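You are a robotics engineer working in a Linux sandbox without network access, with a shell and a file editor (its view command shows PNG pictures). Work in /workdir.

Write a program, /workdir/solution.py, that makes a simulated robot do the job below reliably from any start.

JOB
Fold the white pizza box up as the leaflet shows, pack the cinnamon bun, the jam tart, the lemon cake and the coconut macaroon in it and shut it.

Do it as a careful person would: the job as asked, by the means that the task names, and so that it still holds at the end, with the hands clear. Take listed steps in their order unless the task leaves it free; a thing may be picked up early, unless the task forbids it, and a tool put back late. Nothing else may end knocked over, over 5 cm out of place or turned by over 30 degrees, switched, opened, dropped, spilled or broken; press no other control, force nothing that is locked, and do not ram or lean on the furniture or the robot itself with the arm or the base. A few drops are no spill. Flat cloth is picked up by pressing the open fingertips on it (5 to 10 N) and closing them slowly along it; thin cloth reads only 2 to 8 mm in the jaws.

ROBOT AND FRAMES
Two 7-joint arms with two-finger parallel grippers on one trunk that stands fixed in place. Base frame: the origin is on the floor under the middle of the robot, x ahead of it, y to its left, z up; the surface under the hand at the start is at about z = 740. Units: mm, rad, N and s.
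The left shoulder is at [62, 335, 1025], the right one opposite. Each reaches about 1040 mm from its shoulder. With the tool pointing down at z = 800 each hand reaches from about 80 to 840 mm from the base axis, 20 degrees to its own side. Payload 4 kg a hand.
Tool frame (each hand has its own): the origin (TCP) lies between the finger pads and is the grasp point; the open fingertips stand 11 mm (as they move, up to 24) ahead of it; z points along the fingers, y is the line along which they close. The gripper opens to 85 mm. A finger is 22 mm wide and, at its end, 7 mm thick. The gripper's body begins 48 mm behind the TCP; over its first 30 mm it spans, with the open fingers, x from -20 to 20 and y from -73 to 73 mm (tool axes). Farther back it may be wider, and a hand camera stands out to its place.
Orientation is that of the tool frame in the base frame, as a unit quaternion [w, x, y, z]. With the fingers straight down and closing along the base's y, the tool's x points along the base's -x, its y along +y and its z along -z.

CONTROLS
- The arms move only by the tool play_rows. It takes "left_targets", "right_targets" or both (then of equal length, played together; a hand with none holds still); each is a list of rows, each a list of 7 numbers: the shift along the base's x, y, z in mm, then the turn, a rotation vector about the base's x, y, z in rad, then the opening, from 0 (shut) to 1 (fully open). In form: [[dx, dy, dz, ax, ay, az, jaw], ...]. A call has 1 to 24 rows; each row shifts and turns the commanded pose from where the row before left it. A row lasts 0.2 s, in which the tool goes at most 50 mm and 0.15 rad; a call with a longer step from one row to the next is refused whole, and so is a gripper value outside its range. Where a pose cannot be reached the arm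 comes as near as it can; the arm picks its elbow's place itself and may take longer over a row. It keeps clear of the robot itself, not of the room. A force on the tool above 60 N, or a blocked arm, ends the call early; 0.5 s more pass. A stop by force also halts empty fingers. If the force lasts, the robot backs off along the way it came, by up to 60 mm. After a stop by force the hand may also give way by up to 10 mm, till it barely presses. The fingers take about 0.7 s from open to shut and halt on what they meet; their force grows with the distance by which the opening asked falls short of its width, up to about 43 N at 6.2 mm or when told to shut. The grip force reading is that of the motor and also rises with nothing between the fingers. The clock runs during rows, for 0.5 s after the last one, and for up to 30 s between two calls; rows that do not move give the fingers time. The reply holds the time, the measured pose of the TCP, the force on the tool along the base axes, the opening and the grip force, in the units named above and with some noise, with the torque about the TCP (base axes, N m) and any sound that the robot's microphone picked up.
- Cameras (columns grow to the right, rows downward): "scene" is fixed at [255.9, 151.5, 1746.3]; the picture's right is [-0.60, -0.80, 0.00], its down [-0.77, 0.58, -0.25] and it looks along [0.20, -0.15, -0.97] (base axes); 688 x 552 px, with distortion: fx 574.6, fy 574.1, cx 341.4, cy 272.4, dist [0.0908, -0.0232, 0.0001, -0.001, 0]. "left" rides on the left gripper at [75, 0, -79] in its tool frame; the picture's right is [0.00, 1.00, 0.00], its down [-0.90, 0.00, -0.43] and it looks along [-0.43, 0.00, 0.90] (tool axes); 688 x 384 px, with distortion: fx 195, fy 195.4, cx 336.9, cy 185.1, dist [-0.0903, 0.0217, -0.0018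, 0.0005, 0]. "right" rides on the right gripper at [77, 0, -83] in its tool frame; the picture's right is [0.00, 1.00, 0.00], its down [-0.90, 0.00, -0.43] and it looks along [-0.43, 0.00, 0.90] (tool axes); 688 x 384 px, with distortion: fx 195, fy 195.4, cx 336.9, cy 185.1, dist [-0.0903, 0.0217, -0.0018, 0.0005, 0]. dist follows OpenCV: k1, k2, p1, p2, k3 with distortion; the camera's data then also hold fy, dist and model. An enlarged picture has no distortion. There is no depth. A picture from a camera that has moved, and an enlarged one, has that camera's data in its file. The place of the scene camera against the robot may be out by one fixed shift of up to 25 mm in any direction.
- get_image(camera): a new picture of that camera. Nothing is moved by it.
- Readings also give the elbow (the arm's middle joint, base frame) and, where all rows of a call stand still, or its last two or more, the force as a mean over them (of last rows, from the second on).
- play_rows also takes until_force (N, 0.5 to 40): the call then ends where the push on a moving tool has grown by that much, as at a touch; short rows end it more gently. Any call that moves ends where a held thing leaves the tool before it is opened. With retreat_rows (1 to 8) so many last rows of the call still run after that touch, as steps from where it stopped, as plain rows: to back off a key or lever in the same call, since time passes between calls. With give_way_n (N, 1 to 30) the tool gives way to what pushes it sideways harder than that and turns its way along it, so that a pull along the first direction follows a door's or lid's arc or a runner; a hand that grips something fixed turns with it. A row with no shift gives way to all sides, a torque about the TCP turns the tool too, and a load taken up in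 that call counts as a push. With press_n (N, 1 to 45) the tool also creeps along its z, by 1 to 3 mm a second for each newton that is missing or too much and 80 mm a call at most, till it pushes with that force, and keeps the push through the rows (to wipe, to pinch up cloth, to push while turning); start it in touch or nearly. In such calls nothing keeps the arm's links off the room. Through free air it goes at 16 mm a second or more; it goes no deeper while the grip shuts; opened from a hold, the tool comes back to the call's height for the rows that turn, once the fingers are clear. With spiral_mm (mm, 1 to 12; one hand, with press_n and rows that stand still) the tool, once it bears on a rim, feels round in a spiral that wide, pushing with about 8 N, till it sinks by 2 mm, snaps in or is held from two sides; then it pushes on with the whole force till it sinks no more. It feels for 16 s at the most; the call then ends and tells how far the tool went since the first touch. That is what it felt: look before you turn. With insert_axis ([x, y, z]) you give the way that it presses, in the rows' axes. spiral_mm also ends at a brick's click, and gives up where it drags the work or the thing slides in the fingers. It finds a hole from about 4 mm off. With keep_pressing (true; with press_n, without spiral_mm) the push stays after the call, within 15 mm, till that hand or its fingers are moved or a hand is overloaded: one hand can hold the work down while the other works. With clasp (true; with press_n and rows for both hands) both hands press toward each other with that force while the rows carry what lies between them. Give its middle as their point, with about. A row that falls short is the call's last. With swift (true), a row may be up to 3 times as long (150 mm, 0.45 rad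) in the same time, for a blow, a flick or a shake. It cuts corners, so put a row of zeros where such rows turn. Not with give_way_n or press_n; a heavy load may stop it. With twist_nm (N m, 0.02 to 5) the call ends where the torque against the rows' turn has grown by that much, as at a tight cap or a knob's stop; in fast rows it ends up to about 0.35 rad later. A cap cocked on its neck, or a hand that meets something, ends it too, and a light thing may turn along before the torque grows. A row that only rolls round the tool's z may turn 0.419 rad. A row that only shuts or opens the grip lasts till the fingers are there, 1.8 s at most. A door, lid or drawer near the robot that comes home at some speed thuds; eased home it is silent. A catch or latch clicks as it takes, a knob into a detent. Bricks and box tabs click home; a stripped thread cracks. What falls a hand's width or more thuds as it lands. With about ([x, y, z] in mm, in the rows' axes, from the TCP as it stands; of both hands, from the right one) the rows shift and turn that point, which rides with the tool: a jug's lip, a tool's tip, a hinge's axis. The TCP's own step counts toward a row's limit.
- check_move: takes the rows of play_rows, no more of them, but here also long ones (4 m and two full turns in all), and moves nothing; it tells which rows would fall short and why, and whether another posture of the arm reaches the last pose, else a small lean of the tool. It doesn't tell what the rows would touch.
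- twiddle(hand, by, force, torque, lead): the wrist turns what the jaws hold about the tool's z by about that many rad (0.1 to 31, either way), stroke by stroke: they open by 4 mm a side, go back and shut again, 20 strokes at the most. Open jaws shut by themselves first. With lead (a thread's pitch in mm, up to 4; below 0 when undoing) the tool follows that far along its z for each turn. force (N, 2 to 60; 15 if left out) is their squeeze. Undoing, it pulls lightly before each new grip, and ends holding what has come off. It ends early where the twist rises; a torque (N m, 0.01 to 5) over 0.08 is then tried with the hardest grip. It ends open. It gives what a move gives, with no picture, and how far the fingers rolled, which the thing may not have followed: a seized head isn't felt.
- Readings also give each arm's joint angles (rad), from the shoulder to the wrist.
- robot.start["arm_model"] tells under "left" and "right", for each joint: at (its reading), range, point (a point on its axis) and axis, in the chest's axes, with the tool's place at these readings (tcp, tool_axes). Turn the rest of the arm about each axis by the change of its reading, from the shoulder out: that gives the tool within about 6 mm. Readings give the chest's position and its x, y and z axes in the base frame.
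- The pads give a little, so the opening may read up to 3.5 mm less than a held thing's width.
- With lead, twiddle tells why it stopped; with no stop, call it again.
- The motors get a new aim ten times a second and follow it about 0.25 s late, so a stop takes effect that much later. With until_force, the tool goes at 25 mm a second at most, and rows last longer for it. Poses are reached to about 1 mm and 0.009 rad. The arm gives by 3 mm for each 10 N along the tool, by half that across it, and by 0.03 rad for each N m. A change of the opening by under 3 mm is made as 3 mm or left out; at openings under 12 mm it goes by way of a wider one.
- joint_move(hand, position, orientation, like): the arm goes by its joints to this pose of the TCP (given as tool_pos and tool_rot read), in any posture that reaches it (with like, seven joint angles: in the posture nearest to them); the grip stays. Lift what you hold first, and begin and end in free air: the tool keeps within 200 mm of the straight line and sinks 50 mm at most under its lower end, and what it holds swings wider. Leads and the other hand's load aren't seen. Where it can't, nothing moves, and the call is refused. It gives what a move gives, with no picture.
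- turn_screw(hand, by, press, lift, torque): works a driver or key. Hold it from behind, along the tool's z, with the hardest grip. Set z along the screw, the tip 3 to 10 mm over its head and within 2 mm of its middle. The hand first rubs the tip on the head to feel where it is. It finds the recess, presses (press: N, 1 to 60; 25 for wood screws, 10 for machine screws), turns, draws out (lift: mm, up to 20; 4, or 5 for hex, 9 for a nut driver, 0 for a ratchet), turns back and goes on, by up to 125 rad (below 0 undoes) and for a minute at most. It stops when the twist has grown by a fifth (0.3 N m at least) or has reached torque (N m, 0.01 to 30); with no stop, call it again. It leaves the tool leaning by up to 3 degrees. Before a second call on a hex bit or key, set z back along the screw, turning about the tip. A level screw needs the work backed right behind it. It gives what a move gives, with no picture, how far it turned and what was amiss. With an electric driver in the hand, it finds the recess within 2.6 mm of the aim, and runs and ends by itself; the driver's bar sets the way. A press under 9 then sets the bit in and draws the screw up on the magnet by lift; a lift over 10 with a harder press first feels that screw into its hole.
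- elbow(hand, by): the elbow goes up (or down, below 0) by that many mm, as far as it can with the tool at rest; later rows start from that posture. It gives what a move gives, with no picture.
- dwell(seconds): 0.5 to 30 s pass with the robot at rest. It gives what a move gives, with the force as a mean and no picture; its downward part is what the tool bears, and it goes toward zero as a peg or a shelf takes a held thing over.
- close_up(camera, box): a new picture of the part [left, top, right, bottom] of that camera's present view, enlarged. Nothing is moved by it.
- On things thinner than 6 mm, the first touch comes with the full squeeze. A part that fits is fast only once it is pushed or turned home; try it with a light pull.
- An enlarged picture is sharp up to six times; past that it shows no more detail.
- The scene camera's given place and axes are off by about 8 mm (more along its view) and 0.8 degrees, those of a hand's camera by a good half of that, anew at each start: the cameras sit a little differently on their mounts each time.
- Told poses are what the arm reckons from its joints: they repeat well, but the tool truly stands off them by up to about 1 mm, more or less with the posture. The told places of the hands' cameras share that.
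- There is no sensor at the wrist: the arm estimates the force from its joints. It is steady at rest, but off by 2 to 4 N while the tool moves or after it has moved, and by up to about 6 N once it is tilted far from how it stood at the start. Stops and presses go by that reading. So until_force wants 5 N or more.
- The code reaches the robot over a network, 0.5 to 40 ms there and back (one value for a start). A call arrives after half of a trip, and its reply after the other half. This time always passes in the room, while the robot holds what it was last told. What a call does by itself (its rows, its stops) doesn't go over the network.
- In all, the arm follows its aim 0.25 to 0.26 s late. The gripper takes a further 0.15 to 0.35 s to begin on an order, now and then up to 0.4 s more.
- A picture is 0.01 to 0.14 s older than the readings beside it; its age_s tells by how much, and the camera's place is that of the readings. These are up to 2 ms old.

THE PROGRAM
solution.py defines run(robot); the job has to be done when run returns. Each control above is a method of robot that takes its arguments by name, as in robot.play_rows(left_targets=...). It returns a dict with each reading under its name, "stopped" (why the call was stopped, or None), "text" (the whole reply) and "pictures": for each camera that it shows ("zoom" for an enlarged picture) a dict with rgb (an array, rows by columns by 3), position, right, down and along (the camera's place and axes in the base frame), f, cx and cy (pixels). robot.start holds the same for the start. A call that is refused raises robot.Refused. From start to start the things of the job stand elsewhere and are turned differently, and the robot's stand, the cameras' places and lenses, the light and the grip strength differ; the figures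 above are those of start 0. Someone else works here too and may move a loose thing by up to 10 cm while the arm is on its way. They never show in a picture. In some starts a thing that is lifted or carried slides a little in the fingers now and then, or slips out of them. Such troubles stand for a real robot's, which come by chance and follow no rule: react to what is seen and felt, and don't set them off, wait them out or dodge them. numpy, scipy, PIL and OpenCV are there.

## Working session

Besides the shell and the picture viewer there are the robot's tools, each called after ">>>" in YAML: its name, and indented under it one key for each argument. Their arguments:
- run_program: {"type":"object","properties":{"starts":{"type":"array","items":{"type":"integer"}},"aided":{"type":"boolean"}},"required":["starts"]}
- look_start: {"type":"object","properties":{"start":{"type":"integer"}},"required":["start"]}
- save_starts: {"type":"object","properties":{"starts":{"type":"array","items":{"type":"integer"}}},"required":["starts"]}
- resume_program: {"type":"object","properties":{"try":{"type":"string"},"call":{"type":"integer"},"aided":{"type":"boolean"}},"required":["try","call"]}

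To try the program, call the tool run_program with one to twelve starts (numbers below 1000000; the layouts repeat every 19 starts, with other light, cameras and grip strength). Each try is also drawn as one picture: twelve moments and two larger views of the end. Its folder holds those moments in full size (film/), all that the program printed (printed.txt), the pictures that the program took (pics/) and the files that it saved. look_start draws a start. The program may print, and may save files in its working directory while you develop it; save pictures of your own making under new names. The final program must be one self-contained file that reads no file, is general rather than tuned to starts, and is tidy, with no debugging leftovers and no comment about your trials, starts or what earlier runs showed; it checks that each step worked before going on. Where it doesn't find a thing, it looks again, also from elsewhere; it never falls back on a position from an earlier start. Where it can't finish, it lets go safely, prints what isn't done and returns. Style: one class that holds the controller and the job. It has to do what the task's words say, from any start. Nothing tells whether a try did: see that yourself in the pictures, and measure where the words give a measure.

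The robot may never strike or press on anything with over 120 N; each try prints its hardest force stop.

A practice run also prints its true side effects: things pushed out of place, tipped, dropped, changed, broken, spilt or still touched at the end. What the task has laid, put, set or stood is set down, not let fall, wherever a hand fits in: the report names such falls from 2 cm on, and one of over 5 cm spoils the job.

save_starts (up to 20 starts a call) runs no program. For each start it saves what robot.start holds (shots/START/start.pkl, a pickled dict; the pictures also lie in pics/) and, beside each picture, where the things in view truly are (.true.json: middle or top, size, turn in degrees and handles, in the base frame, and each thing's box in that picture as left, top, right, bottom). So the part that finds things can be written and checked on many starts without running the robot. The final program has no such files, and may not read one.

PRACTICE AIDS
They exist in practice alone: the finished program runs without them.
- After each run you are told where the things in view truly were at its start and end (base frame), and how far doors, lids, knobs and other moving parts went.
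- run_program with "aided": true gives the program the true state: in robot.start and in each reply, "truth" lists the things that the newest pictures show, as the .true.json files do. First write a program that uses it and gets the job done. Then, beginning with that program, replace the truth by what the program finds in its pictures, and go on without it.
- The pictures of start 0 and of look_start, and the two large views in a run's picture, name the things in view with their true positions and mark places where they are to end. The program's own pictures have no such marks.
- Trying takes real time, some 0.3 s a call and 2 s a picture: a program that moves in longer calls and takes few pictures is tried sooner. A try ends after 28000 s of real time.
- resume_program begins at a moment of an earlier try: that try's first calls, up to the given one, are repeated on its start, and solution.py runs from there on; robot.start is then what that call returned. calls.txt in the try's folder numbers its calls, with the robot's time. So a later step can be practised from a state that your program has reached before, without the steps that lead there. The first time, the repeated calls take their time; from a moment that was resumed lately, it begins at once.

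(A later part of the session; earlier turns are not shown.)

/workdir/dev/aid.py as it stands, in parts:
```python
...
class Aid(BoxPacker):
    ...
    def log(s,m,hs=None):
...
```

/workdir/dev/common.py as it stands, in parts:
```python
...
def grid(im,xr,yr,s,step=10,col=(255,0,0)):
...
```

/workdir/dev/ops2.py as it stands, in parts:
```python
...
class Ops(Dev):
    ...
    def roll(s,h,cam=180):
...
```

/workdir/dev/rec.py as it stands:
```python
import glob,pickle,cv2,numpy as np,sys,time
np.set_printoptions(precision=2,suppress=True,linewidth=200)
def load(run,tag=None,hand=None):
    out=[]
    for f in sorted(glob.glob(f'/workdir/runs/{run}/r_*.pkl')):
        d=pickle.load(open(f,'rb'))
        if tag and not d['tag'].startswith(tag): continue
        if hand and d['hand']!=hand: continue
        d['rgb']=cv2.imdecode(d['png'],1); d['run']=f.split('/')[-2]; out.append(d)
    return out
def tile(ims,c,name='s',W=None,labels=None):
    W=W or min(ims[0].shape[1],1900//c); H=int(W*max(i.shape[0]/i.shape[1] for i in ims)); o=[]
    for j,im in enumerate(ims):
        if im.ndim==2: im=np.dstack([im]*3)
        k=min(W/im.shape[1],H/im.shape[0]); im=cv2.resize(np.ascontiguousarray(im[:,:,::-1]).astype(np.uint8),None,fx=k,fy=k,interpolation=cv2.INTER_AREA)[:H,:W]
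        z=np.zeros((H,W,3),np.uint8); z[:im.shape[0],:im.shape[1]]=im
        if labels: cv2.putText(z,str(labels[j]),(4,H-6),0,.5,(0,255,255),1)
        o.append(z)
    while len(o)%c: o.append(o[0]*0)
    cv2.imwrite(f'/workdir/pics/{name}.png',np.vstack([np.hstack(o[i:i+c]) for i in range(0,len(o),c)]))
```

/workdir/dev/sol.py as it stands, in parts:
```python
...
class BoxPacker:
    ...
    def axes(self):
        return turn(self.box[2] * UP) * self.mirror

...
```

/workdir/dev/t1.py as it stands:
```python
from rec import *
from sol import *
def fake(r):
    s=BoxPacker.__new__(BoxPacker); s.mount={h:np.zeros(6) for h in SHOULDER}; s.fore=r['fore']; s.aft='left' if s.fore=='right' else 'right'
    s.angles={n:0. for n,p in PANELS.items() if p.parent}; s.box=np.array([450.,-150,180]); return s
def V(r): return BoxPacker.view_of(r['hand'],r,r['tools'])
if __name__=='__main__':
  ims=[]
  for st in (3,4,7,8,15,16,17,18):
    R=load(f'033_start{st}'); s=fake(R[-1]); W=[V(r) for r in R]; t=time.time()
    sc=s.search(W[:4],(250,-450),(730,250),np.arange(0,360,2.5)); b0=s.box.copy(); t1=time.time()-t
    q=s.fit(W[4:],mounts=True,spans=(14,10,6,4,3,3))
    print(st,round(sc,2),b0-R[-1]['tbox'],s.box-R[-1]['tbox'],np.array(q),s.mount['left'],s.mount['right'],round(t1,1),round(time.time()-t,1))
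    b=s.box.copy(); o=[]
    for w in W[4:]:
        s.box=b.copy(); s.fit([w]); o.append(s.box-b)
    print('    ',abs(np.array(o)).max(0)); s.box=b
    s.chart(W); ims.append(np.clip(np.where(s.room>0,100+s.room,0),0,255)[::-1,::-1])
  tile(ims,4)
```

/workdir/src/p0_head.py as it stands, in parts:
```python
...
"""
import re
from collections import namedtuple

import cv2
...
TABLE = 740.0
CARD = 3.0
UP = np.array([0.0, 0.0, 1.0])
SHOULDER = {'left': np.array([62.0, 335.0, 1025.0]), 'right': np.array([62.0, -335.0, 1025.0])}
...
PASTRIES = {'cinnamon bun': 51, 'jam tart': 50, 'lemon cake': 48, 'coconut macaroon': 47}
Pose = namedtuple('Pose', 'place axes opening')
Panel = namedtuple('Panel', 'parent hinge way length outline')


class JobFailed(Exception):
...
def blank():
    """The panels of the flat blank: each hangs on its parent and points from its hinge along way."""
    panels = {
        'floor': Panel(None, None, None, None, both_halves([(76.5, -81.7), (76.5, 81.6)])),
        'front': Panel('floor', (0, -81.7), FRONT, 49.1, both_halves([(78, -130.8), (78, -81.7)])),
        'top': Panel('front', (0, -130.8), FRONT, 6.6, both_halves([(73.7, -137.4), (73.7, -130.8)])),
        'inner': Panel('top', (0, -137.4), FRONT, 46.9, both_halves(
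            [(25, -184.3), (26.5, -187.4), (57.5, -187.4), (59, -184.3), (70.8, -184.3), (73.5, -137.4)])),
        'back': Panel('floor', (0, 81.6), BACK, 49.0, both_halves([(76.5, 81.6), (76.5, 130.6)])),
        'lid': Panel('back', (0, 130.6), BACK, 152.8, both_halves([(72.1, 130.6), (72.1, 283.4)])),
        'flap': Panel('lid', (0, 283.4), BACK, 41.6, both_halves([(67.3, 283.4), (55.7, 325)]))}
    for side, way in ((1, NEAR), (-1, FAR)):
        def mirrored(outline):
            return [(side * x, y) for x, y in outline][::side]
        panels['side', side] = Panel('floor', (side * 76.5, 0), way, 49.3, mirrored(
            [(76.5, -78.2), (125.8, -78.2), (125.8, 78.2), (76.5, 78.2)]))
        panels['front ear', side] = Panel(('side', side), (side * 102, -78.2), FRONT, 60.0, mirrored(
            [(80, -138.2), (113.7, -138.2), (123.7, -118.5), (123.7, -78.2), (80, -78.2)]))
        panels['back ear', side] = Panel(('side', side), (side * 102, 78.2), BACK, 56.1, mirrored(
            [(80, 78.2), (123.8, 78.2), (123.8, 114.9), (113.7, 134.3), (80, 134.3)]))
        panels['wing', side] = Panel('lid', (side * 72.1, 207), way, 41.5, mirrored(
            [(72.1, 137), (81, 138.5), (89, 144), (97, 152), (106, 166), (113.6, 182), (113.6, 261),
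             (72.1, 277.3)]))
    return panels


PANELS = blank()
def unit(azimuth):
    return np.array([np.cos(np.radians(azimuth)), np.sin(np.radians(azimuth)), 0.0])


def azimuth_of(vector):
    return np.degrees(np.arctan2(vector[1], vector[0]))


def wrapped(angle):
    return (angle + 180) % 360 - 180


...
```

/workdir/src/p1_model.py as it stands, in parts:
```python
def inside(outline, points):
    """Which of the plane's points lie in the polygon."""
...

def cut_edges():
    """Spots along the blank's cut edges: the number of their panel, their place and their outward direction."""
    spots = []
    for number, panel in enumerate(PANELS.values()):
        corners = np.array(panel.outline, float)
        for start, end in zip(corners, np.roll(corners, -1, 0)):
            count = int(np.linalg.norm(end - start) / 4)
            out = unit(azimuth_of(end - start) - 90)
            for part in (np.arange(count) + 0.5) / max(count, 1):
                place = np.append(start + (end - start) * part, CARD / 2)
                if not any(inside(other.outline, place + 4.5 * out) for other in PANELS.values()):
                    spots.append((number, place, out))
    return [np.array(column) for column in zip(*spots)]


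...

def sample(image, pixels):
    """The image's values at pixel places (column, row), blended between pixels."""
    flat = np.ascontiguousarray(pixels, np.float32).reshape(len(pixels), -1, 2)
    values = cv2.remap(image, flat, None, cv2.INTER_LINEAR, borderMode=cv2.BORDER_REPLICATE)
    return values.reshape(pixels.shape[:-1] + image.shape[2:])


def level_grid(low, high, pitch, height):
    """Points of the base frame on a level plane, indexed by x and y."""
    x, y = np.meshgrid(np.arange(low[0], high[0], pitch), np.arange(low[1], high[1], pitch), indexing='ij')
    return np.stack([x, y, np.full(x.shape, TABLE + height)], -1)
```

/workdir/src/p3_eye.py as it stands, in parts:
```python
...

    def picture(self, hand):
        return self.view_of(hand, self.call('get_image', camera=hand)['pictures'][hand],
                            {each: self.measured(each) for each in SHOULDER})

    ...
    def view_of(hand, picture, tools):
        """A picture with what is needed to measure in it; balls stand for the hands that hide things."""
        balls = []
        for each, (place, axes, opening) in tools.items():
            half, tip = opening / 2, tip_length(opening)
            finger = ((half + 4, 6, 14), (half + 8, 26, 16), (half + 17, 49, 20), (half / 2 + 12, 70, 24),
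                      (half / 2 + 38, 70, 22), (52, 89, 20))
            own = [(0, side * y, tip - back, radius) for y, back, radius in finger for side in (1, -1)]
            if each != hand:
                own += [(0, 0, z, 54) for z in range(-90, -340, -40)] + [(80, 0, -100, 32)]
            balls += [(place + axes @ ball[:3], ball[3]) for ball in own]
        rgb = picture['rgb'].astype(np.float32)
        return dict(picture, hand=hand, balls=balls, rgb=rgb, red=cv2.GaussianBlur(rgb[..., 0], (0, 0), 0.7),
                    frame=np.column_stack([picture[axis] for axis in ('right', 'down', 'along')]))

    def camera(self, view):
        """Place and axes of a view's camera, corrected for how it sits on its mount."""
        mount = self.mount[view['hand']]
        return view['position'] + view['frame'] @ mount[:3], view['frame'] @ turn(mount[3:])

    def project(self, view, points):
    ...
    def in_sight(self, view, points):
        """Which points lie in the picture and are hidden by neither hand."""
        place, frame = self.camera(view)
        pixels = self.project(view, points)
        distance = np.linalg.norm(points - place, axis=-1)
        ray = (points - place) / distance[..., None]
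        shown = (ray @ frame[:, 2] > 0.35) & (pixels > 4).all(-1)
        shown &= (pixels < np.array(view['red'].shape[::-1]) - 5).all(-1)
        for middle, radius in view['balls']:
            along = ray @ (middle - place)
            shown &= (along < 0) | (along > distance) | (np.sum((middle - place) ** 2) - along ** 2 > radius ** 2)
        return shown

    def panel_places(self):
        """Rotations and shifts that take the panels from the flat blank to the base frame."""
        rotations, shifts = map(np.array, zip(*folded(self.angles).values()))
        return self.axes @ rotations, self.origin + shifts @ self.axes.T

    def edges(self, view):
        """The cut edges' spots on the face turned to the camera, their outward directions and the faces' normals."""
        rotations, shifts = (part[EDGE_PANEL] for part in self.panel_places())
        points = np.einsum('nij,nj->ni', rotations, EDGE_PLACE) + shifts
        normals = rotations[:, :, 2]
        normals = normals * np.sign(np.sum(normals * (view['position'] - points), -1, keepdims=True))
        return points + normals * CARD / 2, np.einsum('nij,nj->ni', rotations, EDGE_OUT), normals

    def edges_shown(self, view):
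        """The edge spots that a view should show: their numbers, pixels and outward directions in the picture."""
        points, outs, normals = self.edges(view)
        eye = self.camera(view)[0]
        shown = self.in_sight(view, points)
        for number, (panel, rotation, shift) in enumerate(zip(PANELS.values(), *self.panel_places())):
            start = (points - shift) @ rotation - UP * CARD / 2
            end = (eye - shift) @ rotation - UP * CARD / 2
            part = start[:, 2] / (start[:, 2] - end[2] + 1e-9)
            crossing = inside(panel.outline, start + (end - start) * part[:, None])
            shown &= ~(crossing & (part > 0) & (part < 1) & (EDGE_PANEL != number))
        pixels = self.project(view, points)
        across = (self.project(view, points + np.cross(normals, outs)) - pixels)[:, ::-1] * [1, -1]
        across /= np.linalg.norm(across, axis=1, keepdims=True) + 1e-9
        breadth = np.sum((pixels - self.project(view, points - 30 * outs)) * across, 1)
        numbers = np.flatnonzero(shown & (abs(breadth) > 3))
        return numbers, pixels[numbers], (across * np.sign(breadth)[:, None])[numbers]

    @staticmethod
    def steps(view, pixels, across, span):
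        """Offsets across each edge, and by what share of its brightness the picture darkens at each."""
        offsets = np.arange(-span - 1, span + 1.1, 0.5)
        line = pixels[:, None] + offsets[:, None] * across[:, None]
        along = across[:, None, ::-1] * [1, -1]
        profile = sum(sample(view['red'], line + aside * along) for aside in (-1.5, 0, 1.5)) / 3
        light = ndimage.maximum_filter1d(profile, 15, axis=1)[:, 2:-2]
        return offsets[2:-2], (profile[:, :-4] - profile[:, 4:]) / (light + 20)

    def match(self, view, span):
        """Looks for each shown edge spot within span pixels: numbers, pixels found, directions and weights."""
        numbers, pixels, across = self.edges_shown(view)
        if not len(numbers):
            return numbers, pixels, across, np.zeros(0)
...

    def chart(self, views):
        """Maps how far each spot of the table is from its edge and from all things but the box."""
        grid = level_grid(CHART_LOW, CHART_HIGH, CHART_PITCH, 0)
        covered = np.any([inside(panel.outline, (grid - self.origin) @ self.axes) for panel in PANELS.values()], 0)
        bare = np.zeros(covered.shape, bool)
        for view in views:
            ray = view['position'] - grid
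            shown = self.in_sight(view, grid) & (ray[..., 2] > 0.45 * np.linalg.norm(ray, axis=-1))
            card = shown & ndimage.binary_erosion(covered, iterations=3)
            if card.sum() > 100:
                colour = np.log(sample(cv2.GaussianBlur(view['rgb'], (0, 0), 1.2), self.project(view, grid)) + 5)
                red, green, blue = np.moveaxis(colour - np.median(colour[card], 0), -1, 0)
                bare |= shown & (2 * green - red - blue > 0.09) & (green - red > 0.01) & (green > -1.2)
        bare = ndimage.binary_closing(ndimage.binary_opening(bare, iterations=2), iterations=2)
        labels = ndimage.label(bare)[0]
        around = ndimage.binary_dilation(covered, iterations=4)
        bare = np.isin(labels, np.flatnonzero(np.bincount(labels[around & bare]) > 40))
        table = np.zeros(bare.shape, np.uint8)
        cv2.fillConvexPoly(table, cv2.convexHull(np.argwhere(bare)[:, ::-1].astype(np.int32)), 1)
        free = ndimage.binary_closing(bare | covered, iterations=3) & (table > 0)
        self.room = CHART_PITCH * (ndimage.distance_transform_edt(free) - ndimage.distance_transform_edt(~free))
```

View /workdir/pics/s.png

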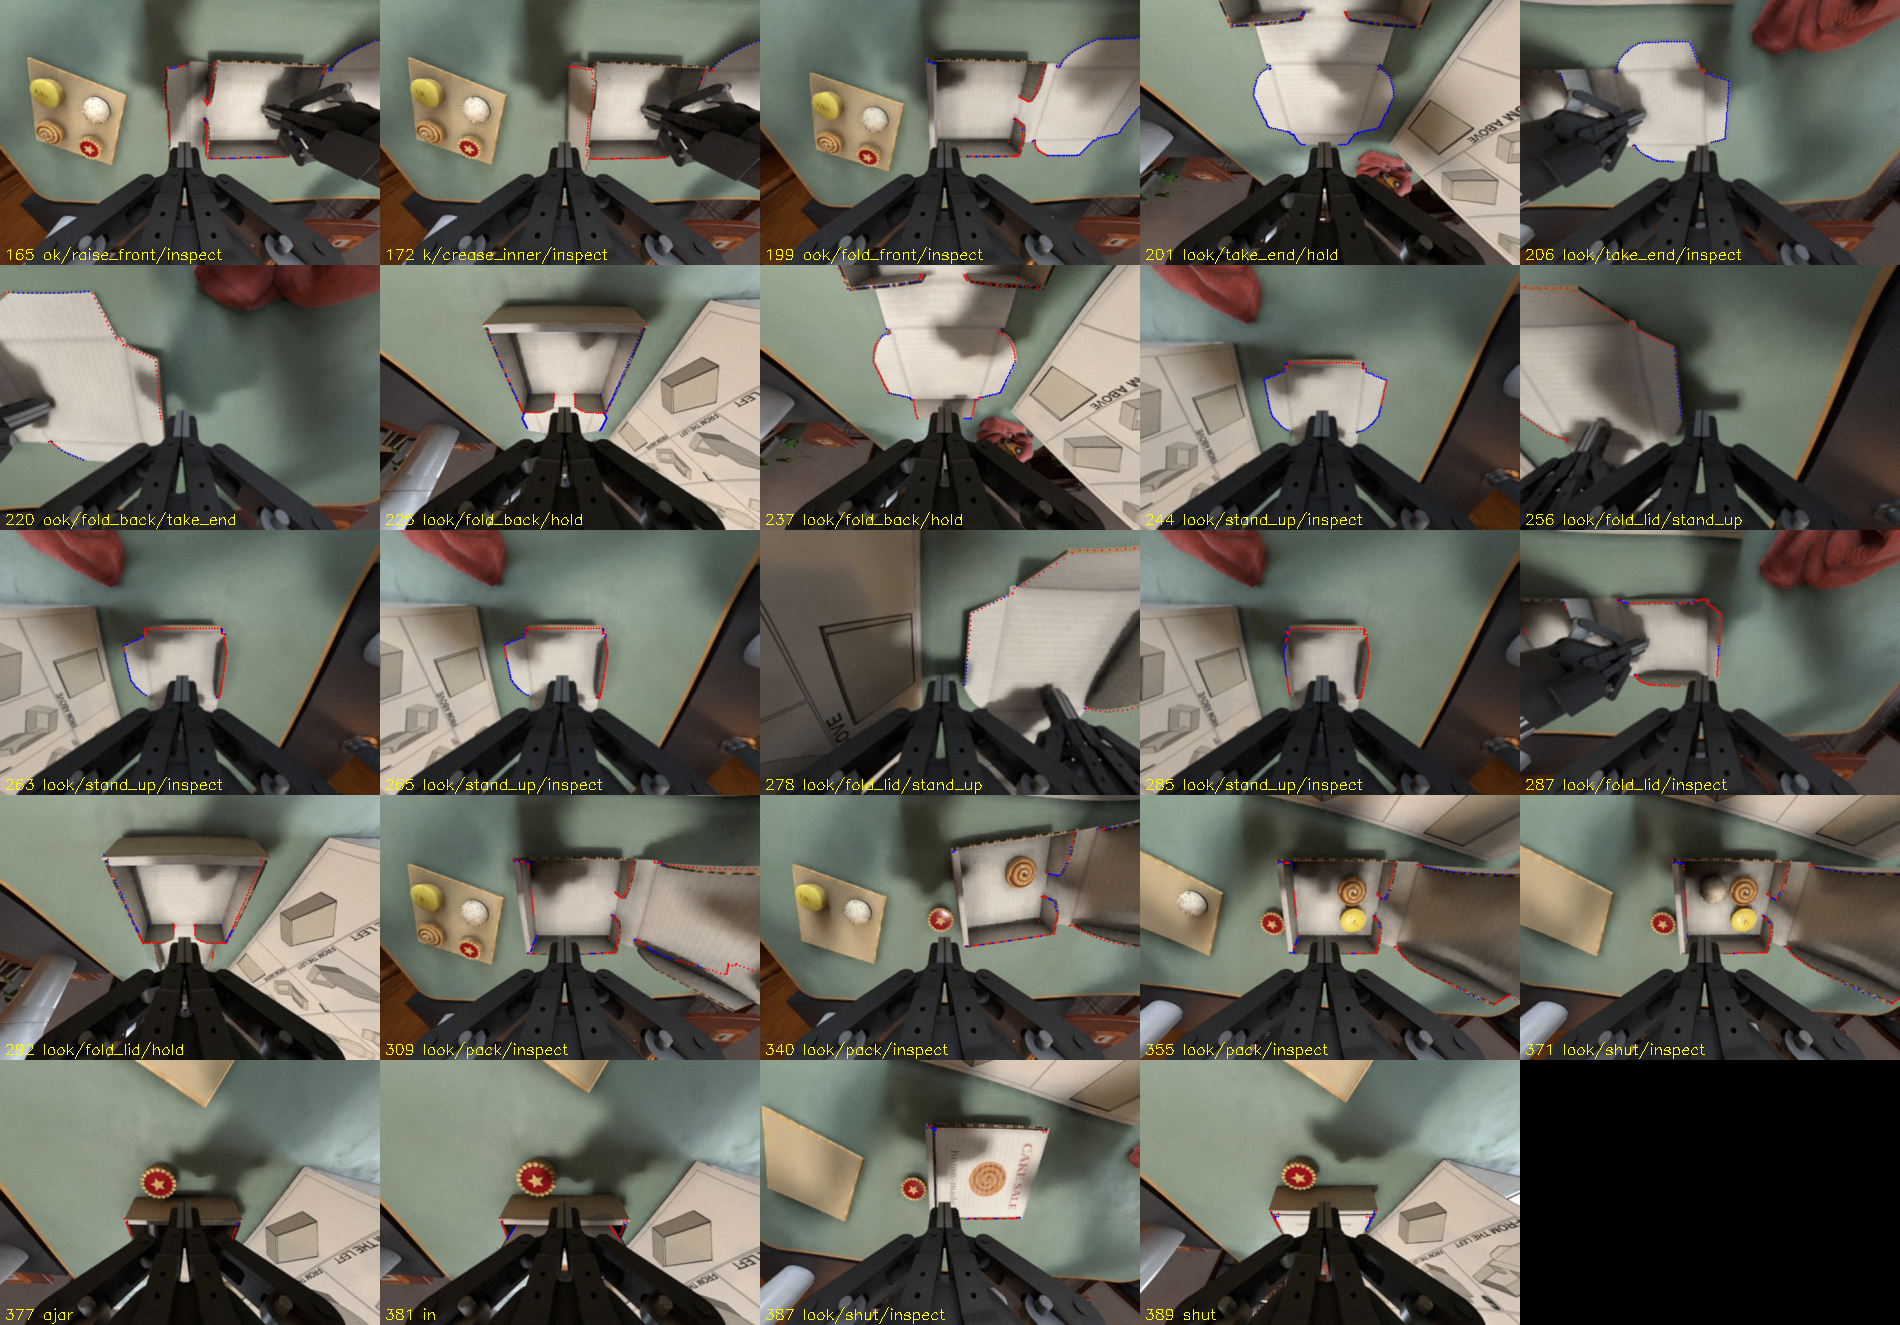

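```bash
cd /workdir; cp -r src src_035; python3 - <<'E'
s=open('src/p1_model.py').read()
a=s.index('def cut_edges'); b=s.index('def sample')
s=s[:a]+'''def edge_spots():
    """Spots along the panels' edges: panel, place, outward direction, neighbouring panel and whether it's a crease."""
    spots = []
    outlines = [panel.outline for panel in PANELS.values()]
    for number, corners in enumerate(map(np.array, outlines)):
        for start, end in zip(corners, np.roll(corners, -1, 0)):
            count = int(np.linalg.norm(end - start) / 4)
            out = unit(azimuth_of(end - start) - 90)
            for index in range(count):
                place = np.append(start + (end - start) * (index + 0.5) / count, CARD / 2)
                mate = next((n for n, outline in enumerate(outlines) if inside(outline, place + 4.5 * out)), number)
                crease = bool(inside(outlines[mate], place + 0.5 * out))
                if not crease or index % 3 == 1:
                    spots.append((number, place, out, mate, crease))
    return [np.array(column) for column in zip(*spots)]


EDGE_PANEL, EDGE_PLACE, EDGE_OUT, EDGE_MATE, EDGE_CREASE = edge_spots()


'''+s[b:]
open('src/p1_model.py','w').write(s)

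s=open('src/p3_eye.py').read()
a=s.index('    def edges(self'); b=s.index('    def chart(')
s=s[:a]+'''    def edges(self, view):
        """The edge spots on the faces turned to the camera, their outward directions, normals and bends."""
        rotations, shifts = self.panel_places()
        own = rotations[EDGE_PANEL]
        points = np.einsum('nij,nj->ni', own, EDGE_PLACE) + shifts[EDGE_PANEL]
        outs, normals = np.einsum('nij,nj->ni', own, EDGE_OUT), own[:, :, 2]
        bends = np.arccos(np.sum(normals * rotations[EDGE_MATE, :, 2], 1).clip(0, 1))
        faces = np.sign(np.sum(normals * (view['position'] - points), 1, keepdims=True))
        points += CARD / 2 * faces * (normals - outs * (EDGE_CREASE * np.tan(bends / 2))[:, None])
        return points, outs, normals, np.degrees(bends)

    def edges_shown(self, view):
        """The edge spots that a view should show, and how."""
        points, outs, normals, bends = self.edges(view)
        eye = self.camera(view)[0]
        numbers = np.flatnonzero(self.in_sight(view, points) & ((bends > 35) | (EDGE_MATE == EDGE_PANEL)))
        for number, (panel, rotation, shift) in enumerate(zip(PANELS.values(), *self.panel_places())):
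            start = (points[numbers] - shift) @ rotation - UP * CARD / 2
            end = (eye - shift) @ rotation - UP * CARD / 2
            part = start[:, 2] / (start[:, 2] - end[2] + 1e-9)
            crossing = inside(panel.outline, start + (end - start) * part[:, None])
            numbers = numbers[~(crossing & (part > 0) & (part < 1) & (EDGE_PANEL[numbers] != number))]
        points, outs, normals = points[numbers], outs[numbers], normals[numbers]
        pixels = self.project(view, points)
        along = self.project(view, points + np.cross(normals, outs)) - pixels
        across = along[:, ::-1] * [1, -1] / (np.linalg.norm(along, axis=1, keepdims=True) + 1e-9)
        across *= np.sign(np.sum((self.project(view, points + outs) - pixels) * across, 1, keepdims=True))
        sight = eye - points
        cut = ~EDGE_CREASE[numbers]
        fluted = cut & (view['f'] * CARD * np.sum(outs * sight, 1) > 1.2 * np.sum(sight ** 2, 1))
        return Edges(numbers, pixels, along, across, fluted, fluted | cut & (normals[:, 2] > 0.95))

    @staticmethod
    def steps(view, edges, span):
        """Offsets across each edge, and by what share of its brightness the picture changes at each."""
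        offsets = np.arange(-span - 1, span + 1.1, 0.5)
        line = edges.pixels[:, None] + offsets[:, None] * edges.across[:, None]
        along = edges.along * np.where(edges.fluted, 2, 0.7)[:, None]
        beside = np.sort([sample(view['red'], line + aside * along[:, None]) for aside in range(-3, 4)], 0)
        profile = np.where(edges.fluted[:, None], beside[:2].mean(0), beside.mean(0))
        light = ndimage.maximum_filter1d(profile, 9, axis=1)[:, 2:-2]
        fall = (profile[:, :-4] - profile[:, 4:]) / (light + 20)
        return offsets[2:-2], np.where(edges.darkens[:, None], fall, abs(fall))

    def match(self, view, span):
        """Looks for each shown edge spot within span pixels: the spots, their offsets and their weights."""
        edges = self.edges_shown(view)
        if not len(edges.numbers):
            return edges, np.zeros(0), np.zeros(0)
        offsets, fall = self.steps(view, edges, span)
        best = np.argmax(fall * (1 - 0.5 * (offsets / span) ** 2), 1).clip(1, len(offsets) - 2)
        around = (best[:, None] + np.arange(-3, 4)).clip(0, len(offsets) - 1)
        peak = np.take_along_axis(fall, around, 1)
        share = np.maximum(peak - 0.6 * peak.max(1, keepdims=True), 1e-9)
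        offset = np.sum(share * offsets[around], 1) / share.sum(1)
        return edges, offset, np.clip(peak[:, 3] / 0.05 - 0.8, 0, 1) * (abs(offset) < span - 0.6)

    def agreement(self, view):
        """For each edge spot that a view should show, how well it does, from 0 to 1."""
        _, offset, weight = self.match(view, 3)
        return weight * np.clip(2.2 - abs(offset), 0, 1)

    def fit(self, views, loose=(), mounts=False, spans=(10, 6, 4, 3)):
        """Fits the box's place, its bent or loose creases and maybe the camera mounts to the edges in the views."""
        hands = list(SHOULDER) if mounts else []
        creases = [name for name, angle in self.angles.items() if abs(angle) > 3 or name in loose]
        first = np.concatenate([self.box, [self.angles[name] for name in creases], *[self.mount[h] for h in hands]])
        leeway = np.array([3, 3, 1] + [3 if name in loose else 0.4 for name in creases]
                          + ([4] * 3 + [0.6] * 3) * len(hands))

        def take(values):
            self.box = values[:3].copy()
            self.angles.update(zip(creases, values[3:]))
            self.mount.update(zip(hands, values[3 + len(creases):].reshape(-1, 6).copy()))

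        def misses(values):
            take(values)
            return np.concatenate([
                np.sum((self.project(view, self.edges(view)[0][edges.numbers]) - edges.pixels) * edges.across, 1)
                - offset for view, (edges, offset, _) in zip(views, matches)])

        values = first.copy()
        for span in spans:
            matches = [self.match(view, span) for view in views]
            weight = np.concatenate([match[2] for match in matches])
            miss = misses(values)
            slopes = np.column_stack([(misses(values + nudge) - miss) / 1e-4 for nudge in 1e-4 * np.eye(len(values))])
            weight *= abs(slopes).max(1, initial=0) < 100
            change = np.zeros(len(values))
            for width in np.geomspace(span, 1.0, 8):
                trust = weight / (1 + ((miss + slopes @ change) / width) ** 2) ** 2
                change = np.linalg.solve((slopes.T * trust) @ slopes + np.diag(leeway ** -2.0),
                                         (first - values) / leeway ** 2 - (slopes.T * trust) @ miss)
            values = values + change
            take(values)

    def search(self, views, low, high, yaws):
        """Sets the box where, between two corners of the table, the views show the most of its level edges."""
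        self.box = np.zeros(3)
        points, outs, normals, bends = self.edges({'position': 1e4 * UP})
        along = np.cross(outs, normals)
        level = (abs(along[:, 2]) < 0.2) & ((bends > 35) | (EDGE_MATE == EDGE_PANEL))
        level &= EDGE_CREASE | (np.arange(len(level)) % 2 == 0)
        ground, rim = (level & (abs(points[:, 2] - TABLE - height) < 5) for height in (CARD, 50))
        layers = []
        for height, power, chosen, ways in ((CARD, 1, ground & ~EDGE_CREASE & (normals[:, 2] > 0.95), -outs),
                                            (CARD, 2, ground & EDGE_CREASE, np.cross(along, UP)),
                                            (50, 2, rim, np.cross(along, UP))):
            if chosen.any():
                field = self.edge_field(views, level_grid(np.subtract(low, 340), np.add(high, 340), 2, height), power)
                layers.append((field, power, points[chosen, :2] @ (1, 1j), ways[chosen, :2] @ (1, 1j)))
        rows, columns = (np.subtract(high, low) // 4).astype(int)
        best = -np.inf
        for yaw in yaws:
            spin = np.exp(1j * np.radians(yaw))
            score = np.zeros((rows, columns), np.complex64)
            for field, power, spots, ways in layers:
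                for cell, way in zip((spots * spin / 4 + 85.5 + 85.5j).tolist(), (ways * spin).conj().tolist()):
                    i, j = int(cell.real), int(cell.imag)
                    score += way ** power * field[i:i + rows, j:j + columns]
            if score.real.max() > best:
                best = score.real.max()
                self.box = np.array([*(low + 4.0 * np.array(np.unravel_index(score.real.argmax(), score.shape))), yaw])

    def edge_field(self, views, grid, power):
        """Where the views show edges on a level grid: the way to the brighter side, as a complex number's power."""
        field, count = 0, 0
        for view in views:
            shown = self.in_sight(view, grid[::2, ::2])
            shade = cv2.GaussianBlur(np.log(sample(view['red'], self.project(view, grid)) + 20), (0, 0), 1)
            rise = np.gradient(shade, axis=0) + 1j * np.gradient(shade, axis=1)
            rise = np.exp(1j * power * np.angle(rise)) * np.clip(abs(rise) / 0.04 - 0.6, 0, 1)
            rise = cv2.GaussianBlur(np.dstack([rise.real, rise.imag]), (0, 0), 1.5)[::2, ::2] @ (1, 1j)
            field, count = field + rise * shown, count + shown
        return (field / np.maximum(count, 1)).astype(np.complex64)

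'''+s[b:]
s=s.replace("""    def picture(self, hand):
""","""    def picture(self, hand):
        time.sleep(0.3)
""")
open('src/p3_eye.py','w').write(s)
s=open('src/p0_head.py').read()
s=s.replace("import re\n","import re\nimport time\n").replace("Panel = namedtuple('Panel', 'parent hinge way length outline')\n","Panel = namedtuple('Panel', 'parent hinge way length outline')\nEdges = namedtuple('Edges', 'numbers pixels along across fluted darkens')\n")
open('src/p0_head.py','w').write(s)
E
cat src/p[0-6]*.py > dev/sol.py; cd dev; cat > t3.py <<'E'
from t1 import *
SH={'front':'FW','top':'WT','inner':'IW','back':'BW','lid':'LID','flap':'FL'}
for sd in(1,-1):
    for k,h in(('side','S'),('front ear','FE'),('back ear','BE'),('wing','W')): SH[k,sd]='nf'[sd<0]+h
def truth(r):
    s=fake(r); s.mount={h:v.copy() for h,v in r['mount'].items()}; s.box=r['tbox'].copy(); s.angles.update(r['angles']); s.angles.update({k:r['tang'][k] for k in r['fresh']}); return s
def overlay(s,v,k=1):
    im=cv2.resize(v['rgb'],None,fx=k,fy=k).astype(np.uint8).copy()
    e=s.edges_shown(v)
    for p,q in zip(e.pixels,s.agreement(v)): cv2.circle(im,tuple(((p+.5)*k-.5).round().astype(int)),1,(0,0,255) if q>.5 else (255,0,0),-1)
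    return im
if __name__=='__main__':
  for r in load(sys.argv[1],'look'):
    s=truth(r); v=V(r); a0=s.agreement(v); A=dict(s.angles); t=time.time(); s.fit([v]); a=s.agreement(v)
    print(r['n'],r['hand'][0],r['tag'][-18:],len(a),f'{a0.mean():.2f} {a.mean():.2f}',(s.axes.T@[*(s.box-r['tbox'])[:2],0])[:2].round(1),f"{wrapped(s.box[2]-r['tbox'][2]):.1f}",' '.join(f'{SH[k]}{s.angles[k]-A[k]:+.0f}' for k in A if abs(s.angles[k]-A[k])>1.5))
E
python3 t3.py 035_start3
```

```text
23 l look/stand_up/hold 223 0.91 0.95 [-1.   1.4] -0.2 
28 r k/stand_up/inspect 199 0.99 0.98 [0.2 0.6] 0.1 
41 r old_sides/stand_up 68 0.97 0.96 [0.8 1. ] 0.1 
48 r k/stand_up/inspect 227 0.67 0.68 [-0.4  1.3] -0.0 
55 r k/stand_up/inspect 226 0.79 0.80 [-0.3  1.5] -0.0 
64 l look/stand_up/hold 298 0.89 0.93 [-0.5 -0.2] -0.1 
69 r k/stand_up/inspect 226 0.96 0.96 [0.2 0.4] 0.2 
83 r old_sides/stand_up 76 0.55 0.62 [0.5 0.6] 0.3 
90 r k/stand_up/inspect 260 0.92 0.92 [0.3 0.8] 0.2 
97 r k/stand_up/inspect 257 0.95 0.94 [0.3 0.8] 0.2 
99 r /fold_ears/inspect 257 0.96 0.95 [0.5 0.7] 0.2 
105 r /fold_ears/inspect 262 0.82 0.84 [-0.6  0.6] 0.1 
111 r /fold_ears/inspect 259 0.83 0.86 [-0.2  0.5] 0.3 
113 r /fold_ears/inspect 258 0.86 0.87 [0.1 0.7] 0.2 
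119 r /fold_ears/inspect 258 0.86 0.86 [0.5 0.3] 0.2 
123 r ook/fold_ears/hold 330 0.79 0.77 [-0.5 -0.3] -0.1 
128 l /fold_ears/inspect 260 0.78 0.82 [-1.7 -1.2] 0.2 
134 l /fold_ears/inspect 260 0.88 0.90 [-0.9  0. ] 0.1 
136 l /fold_ears/inspect 260 0.88 0.90 [-0.6 -0.6] -0.0 
142 l /fold_ears/inspect 261 0.84 0.91 [-0.9 -0.8] -0.1 
144 l k/take_end/inspect 342 0.61 0.66 [-1.1  1.4] 0.0 
158 l ise_front/take_end 239 0.47 0.67 [-0.4  2. ] -0.1 
165 l aise_front/inspect 350 0.47 0.64 [-1.   1.1] -0.3 
172 l ease_inner/inspect 261 0.45 0.68 [-1.3  0.6] -0.3 
199 l fold_front/inspect 423 0.68 0.75 [-0.6  1.2] -0.1 
201 l look/take_end/hold 253 0.87 0.84 [-0.7 -0.1] 0.0 
206 r k/take_end/inspect 220 0.80 0.85 [-1.3  1.1] -0.2 
220 r fold_back/take_end 113 0.46 0.90 [-0.4  2.7] -0.2 
225 l ook/fold_back/hold 312 0.86 0.92 [-0.1 -0.3] -0.1 
237 l ook/fold_back/hold 269 0.48 0.84 [-2.4 -0.7] 0.0 
244 r k/stand_up/inspect 166 0.64 0.75 [-0.4  3.3] 0.1 
256 r /fold_lid/stand_up 117 0.33 0.51 [2.  1.1] 0.2 
263 r k/stand_up/inspect 188 0.48 0.62 [3.1 4.2] 0.9 
265 r k/stand_up/inspect 188 0.50 0.63 [3.6 3.7] 1.0 
278 r /fold_lid/stand_up 132 0.45 0.61 [-1.4  0.5] -0.0 
285 r k/stand_up/inspect 205 0.40 0.59 [-1.6  5.8] -0.5 
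287 r k/fold_lid/inspect 265 0.55 0.66 [-1.3  1.3] -0.3 
292 l look/fold_lid/hold 289 0.70 0.79 [0.1 0.9] 0.3 
309 l look/pack/inspect 411 0.61 0.72 [1.9 2.2] 0.8 
324 l look/pack/inspect 424 0.65 0.74 [-0.4  1.9] -0.1 
340 l look/pack/inspect 356 0.57 0.68 [-1.3  1.1] 0.3 
355 l look/pack/inspect 411 0.60 0.67 [1.7 1.8] 1.0 
371 l look/shut/inspect 387 0.48 0.68 [1.3 2.5] 1.2 
387 l look/shut/inspect 201 0.46 0.75 [-0.5  2.6] 0.5 
```

```bash
cd /workdir/dev; cat >> t3.py <<'E'
def zoom(r,x,y,s=None,w=210,h=130,k=4):
    s=s or truth(r); v=V(r); im=cv2.resize(r['rgb'][y:y+h,x:x+w],None,fx=k,fy=k,interpolation=cv2.INTER_CUBIC)
    e=s.edges_shown(v)
    for p,n in zip(e.pixels,e.numbers): cv2.circle(im,tuple(((p-[x,y]+.5)*k-.5).round().astype(int)),1,(0,0,255) if EDGE_CREASE[n] else (255,0,0),-1)
    return im
E
python3 - <<'E'
from t3 import *
R={r['n']:r for r in load('035_start3')}
tile([zoom(R[285],240,130),zoom(R[287],150,80),zoom(R[225],190,60,None,280,173,3),zoom(R[371],270,70,None,280,173,3),zoom(R[172],280,70,None,280,173,3),zoom(R[387],300,70,None,280,173,3)],2)
for n in(285,287,371): print(R[n]['tbox'],{SH[k]:v for k,v in R[n]['tang'].items() if k in R[n]['fresh']})
print(R[285]['mount'])
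E
```

```text
[475.62 -74.61 178.53] {'IW': 85.8, 'BW': 1.4, 'LID': 0.0, 'FL': 62.2, 'nS': 90.0, 'nBE': 91.7, 'nW': 95.5, 'fS': 90.0, 'fBE': 91.4, 'fW': 95.0}
[475.7  -74.78 178.47] {'IW': 85.8, 'BW': 1.4, 'LID': 0.0, 'FL': 62.2, 'nS': 90.0, 'nBE': 91.7, 'nW': 95.5, 'fS': 90.0, 'fBE': 91.4, 'fW': 95.0}
[ 501.48 -155.97  188.61] {'FW': 89.4, 'WT': 93.2, 'IW': 86.0, 'FL': 62.5, 'nS': 90.0, 'nFE': 89.6, 'nBE': 91.7, 'fS': 90.0, 'fFE': 89.6, 'fBE': 91.2}
{'left': array([ 1.97, -2.12, -3.54, -0.99,  0.08, -0.42]), 'right': array([ 2.66, -1.43, -1.92,  0.01, -0.44, -0.61])}
```

View /workdir/pics/s.png

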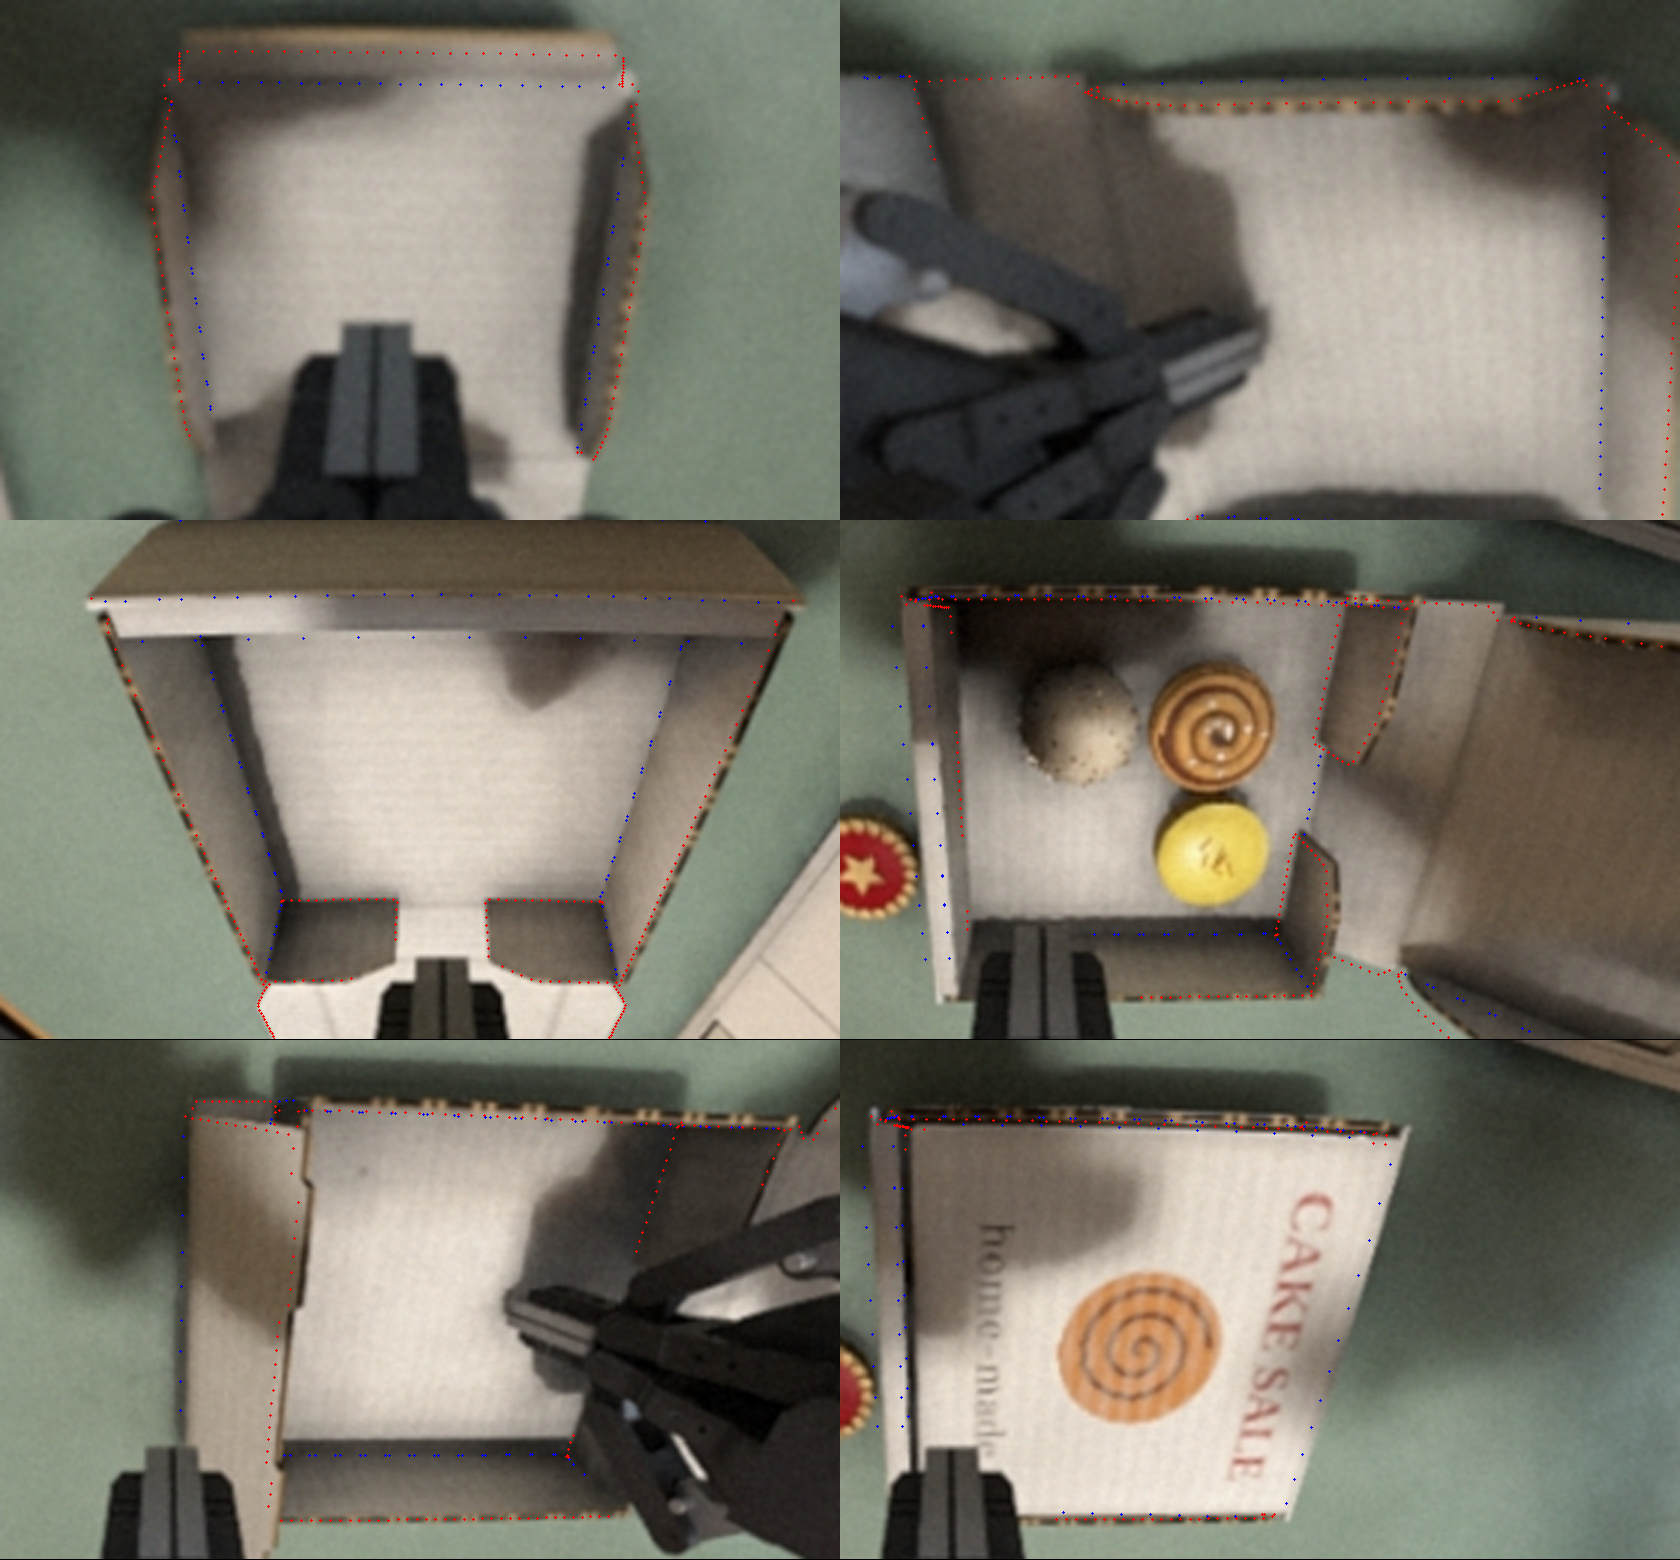

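```bash
cd /workdir; python3 - <<'E'
s=open('src/p3_eye.py').read()
a=s.index('    def edges(self'); b=s.index('    def edges_shown(')
s=s[:a]+'''    def edges(self, view):
        """The edge spots on the faces turned to the camera, their outward directions and normals, and which show."""
        rotations, shifts = self.panel_places()
        own = rotations[EDGE_PANEL]
        points = np.einsum('nij,nj->ni', own, EDGE_PLACE) + shifts[EDGE_PANEL]
        outs, normals = np.einsum('nij,nj->ni', own, EDGE_OUT), own[:, :, 2]
        faces = np.sign(np.sum(normals * (view['position'] - points), 1))
        bent = np.sum(normals * rotations[EDGE_MATE, :, 2], 1) < 0.8
        plain = (EDGE_MATE == EDGE_PANEL) | bent & ~(EDGE_CREASE & (faces > 0))
        return points + CARD / 2 * faces[:, None] * normals, outs, normals, plain

'''+s[b:]
s=s.replace("normals, bends = self.edges","normals, plain = self.edges").replace("((bends > 35) | (EDGE_MATE == EDGE_PANEL))","plain")
s=s.replace("""        beside = np.sort([sample(view['red'], line + aside * along[:, None]) for aside in range(-3, 4)], 0)
        profile = np.where(edges.fluted[:, None], beside[:2].mean(0), beside.mean(0))
""","""        beside = np.array([sample(view['rgb'], line + aside * along[:, None]) for aside in range(-3, 4)])
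        profile = np.where(edges.fluted[:, None], np.sort(beside[..., 2], 0)[:2].mean(0), beside[..., 0].mean(0))
""")
s=s.replace("""        rgb = picture['rgb'].astype(np.float32)
        return dict(picture, hand=hand, balls=balls, rgb=rgb, red=cv2.GaussianBlur(rgb[..., 0], (0, 0), 0.7),
""","""        rgb = cv2.GaussianBlur(picture['rgb'].astype(np.float32), (0, 0), 0.7)
        return dict(picture, hand=hand, balls=balls, rgb=rgb,
""").replace("np.array(view['red'].shape[::-1])","np.array(view['rgb'].shape[1::-1])").replace("sample(view['red'], self.project(view, grid))","sample(view['rgb'], self.project(view, grid))[..., 0]")
open('src/p3_eye.py','w').write(s)
s=open('src/p1_model.py').read()
s=s.replace("index % 3 == 1","index % 2")
open('src/p1_model.py','w').write(s)
E
cat src/p[0-6]*.py > dev/sol.py; cd dev; cat > t4.py <<'E'
from t3 import *
A=load('035_start3'); R={r['n']:r for r in A}
def dbox(s,r): return np.r_[(s.axes.T@[*(s.box-r['tbox'])[:2],0])[:2],wrapped(s.box[2]-r['tbox'][2])].round(1)
for sel in (A[4:10],A[:10],A[:12]):
    s=truth(A[10]); s.mount={h:np.zeros(6) for h in SHOULDER}; W=[V(r) for r in sel]
    s.fit(W,mounts=True,spans=(14,10,6,4,3,3,3)); print(dbox(s,A[10]),s.mount,[round(float(s.agreement(w).mean()),2) for w in W])
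    print([ (round(float(np.average(m[1],weights=m[2])),2),round(float(np.sqrt(np.average(m[1].clip(-1.5,1.5)**2,weights=m[2]))),2)) for m in [s.match(w,3) for w in W]])
    M=s.mount; o=''
    for n in (41,69,119,142,144,158,172,199,206,220,225,244,285,287,371,387):
        r=R[n]; s=truth(r); s.mount=M; v=V(r); s.fit([v]); o+=f"{n}{r['hand'][0]}{dbox(s,r)}{s.agreement(v).mean():.2f} "
    print(o)
E
python3 t4.py
```

```text
[0.1 0.6 0. ] {'left': array([-0.52, -1.36, -2.92, -0.88,  0.45, -0.29]), 'right': array([ 2.12, -0.67, -2.22,  0.04, -0.33, -0.56])} [0.99, 0.94, 0.94, 0.99, 0.95, 0.96]
[(-0.02, 0.42), (0.06, 0.37), (-0.09, 0.51), (-0.11, 0.45), (0.01, 0.39), (-0.04, 0.42)]
41r[0.5 0.5 0.1]0.96 69r[-0.2 -0.3  0.1]0.96 119r[ 0.2 -0.2  0.1]0.93 142l[-0.5 -0.3  0. ]0.93 144l[-0.8  1.   0.1]0.75 158l[-0.4  0.8  0.2]0.70 172l[-0.7  0.5 -0.2]0.80 199l[-0.   1.3  0. ]0.86 206r[-0.9  1.  -0.2]0.89 220r[ 0.5  1.6 -0.1]0.93 225l[0.6 0.5 0.1]0.86 244r[-1.   2.9 -0.1]0.83 285r[-0.3  4.9 -0.3]0.62 287r[-0.9  0.7 -0.3]0.68 371l[1.8 1.6 1. ]0.66 387l[-0.5  1.   0.5]0.80 
[-0.2  0.6 -0.1] {'left': array([ 0.61, -1.66, -3.41, -0.88,  0.28, -0.19]), 'right': array([ 2.33, -0.73, -2.12,  0.03, -0.39, -0.45])} [0.98, 0.95, 0.96, 0.98, 0.99, 0.94, 0.94, 0.94, 0.95, 0.96]
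[(-0.05, 0.27), (0.0, 0.39), (0.1, 0.46), (-0.1, 0.54), (-0.04, 0.42), (0.01, 0.37), (-0.05, 0.49), (0.03, 0.55), (-0.01, 0.44), (-0.11, 0.44)]
41r[0.6 0.8 0. ]0.96 69r[-0.3 -0.3 -0. ]0.96 119r[ 0.1 -0.2 -0. ]0.93 142l[-0.7 -0.8 -0.1]0.93 144l[-0.9  1.3 -0.1]0.75 158l[-0.4  1.4  0.1]0.69 172l[-0.9  1.1 -0.3]0.79 199l[-0.3  1.4 -0.1]0.85 206r[-1.4  1.  -0.3]0.89 220r[-0.2  1.8 -0.2]0.93 225l[ 0.  -0.  -0.1]0.86 244r[-1.3  2.9 -0.2]0.82 285r[-0.8  4.9 -0.4]0.62 287r[-1.5  0.7 -0.4]0.69 371l[1.4 2.  0.8]0.66 387l[-0.8  1.5  0.3]0.79 
[-0.4  0.6 -0.1] {'left': array([ 0.2 , -2.08, -3.29, -0.9 ,  0.33, -0.19]), 'right': array([ 2.22, -0.94, -2.26,  0.02, -0.39, -0.45])} [0.98, 0.95, 0.98, 0.98, 0.98, 0.94, 0.94, 0.93, 0.95, 0.96, 0.96, 0.99]
[(-0.08, 0.35), (0.01, 0.39), (0.09, 0.49), (-0.1, 0.53), (-0.03, 0.44), (0.02, 0.36), (-0.03, 0.49), (-0.02, 0.62), (-0.03, 0.41), (-0.1, 0.47), (0.03, 0.47), (-0.08, 0.46)]
41r[0.5 1.  0. ]0.96 69r[-0.4 -0.  -0. ]0.96 119r[ 0. -0. -0.]0.93 142l[-0.6 -1.  -0.1]0.93 144l[-1.2  1.2 -0. ]0.75 158l[-0.9  1.2  0.1]0.71 172l[-1.2  0.8 -0.3]0.80 199l[-0.6  1.2 -0.1]0.85 206r[-1.7  0.9 -0.3]0.89 220r[-0.4  1.6 -0.2]0.93 225l[ 0.2 -0.3 -0.1]0.86 244r[-1.2  3.  -0.1]0.83 285r[-1.   5.1 -0.4]0.63 287r[-1.7  0.6 -0.4]0.69 371l[1.1 1.8 0.8]0.66 387l[-1.1  1.3  0.3]0.80 
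```

```bash
cd /workdir/dev; cat > t5.py <<'E'
from t3 import *
def data():
    out=[]
    for run in sorted(glob.glob('/workdir/runs/033_*'))+['/workdir/runs/035_start3']:
        A=load(run.split('/')[-1]); s=truth(A[9]); s.mount={h:np.zeros(6) for h in SHOULDER}; W=[V(r) for r in A[4:10]]; s.fit(W,mounts=True,spans=(14,10,6,4,3))
        for r in A:
            if r['hand']=='left' and (r['n']<16 and '033' in run and r['n'] not in(11,13) or r['tag'] in('pastry','held') or r['n'] in(355,371)): out.append((s,r))
    return out
if __name__=='__main__':
  ims=[]
  for s,r in data():
    v=V(r)
    for n in PASTRIES:
        if n not in r['T']: continue
        c=np.array(r['T'][n]['centre']); g=level_grid(c[:2]-45,c[:2]+45,1,c[2]-740+6)
        if s.in_sight(v,g[20:70,20:70]).mean()<.7: continue
        im=cv2.resize(sample(v['rgb'],s.project(v,g)),(135,135)).astype(np.uint8); cv2.circle(im,(67,67),1,(0,0,255),-1); ims.append(im)
  tile(ims,14)
E
python3 t5.py
```

```text
(no output)
```

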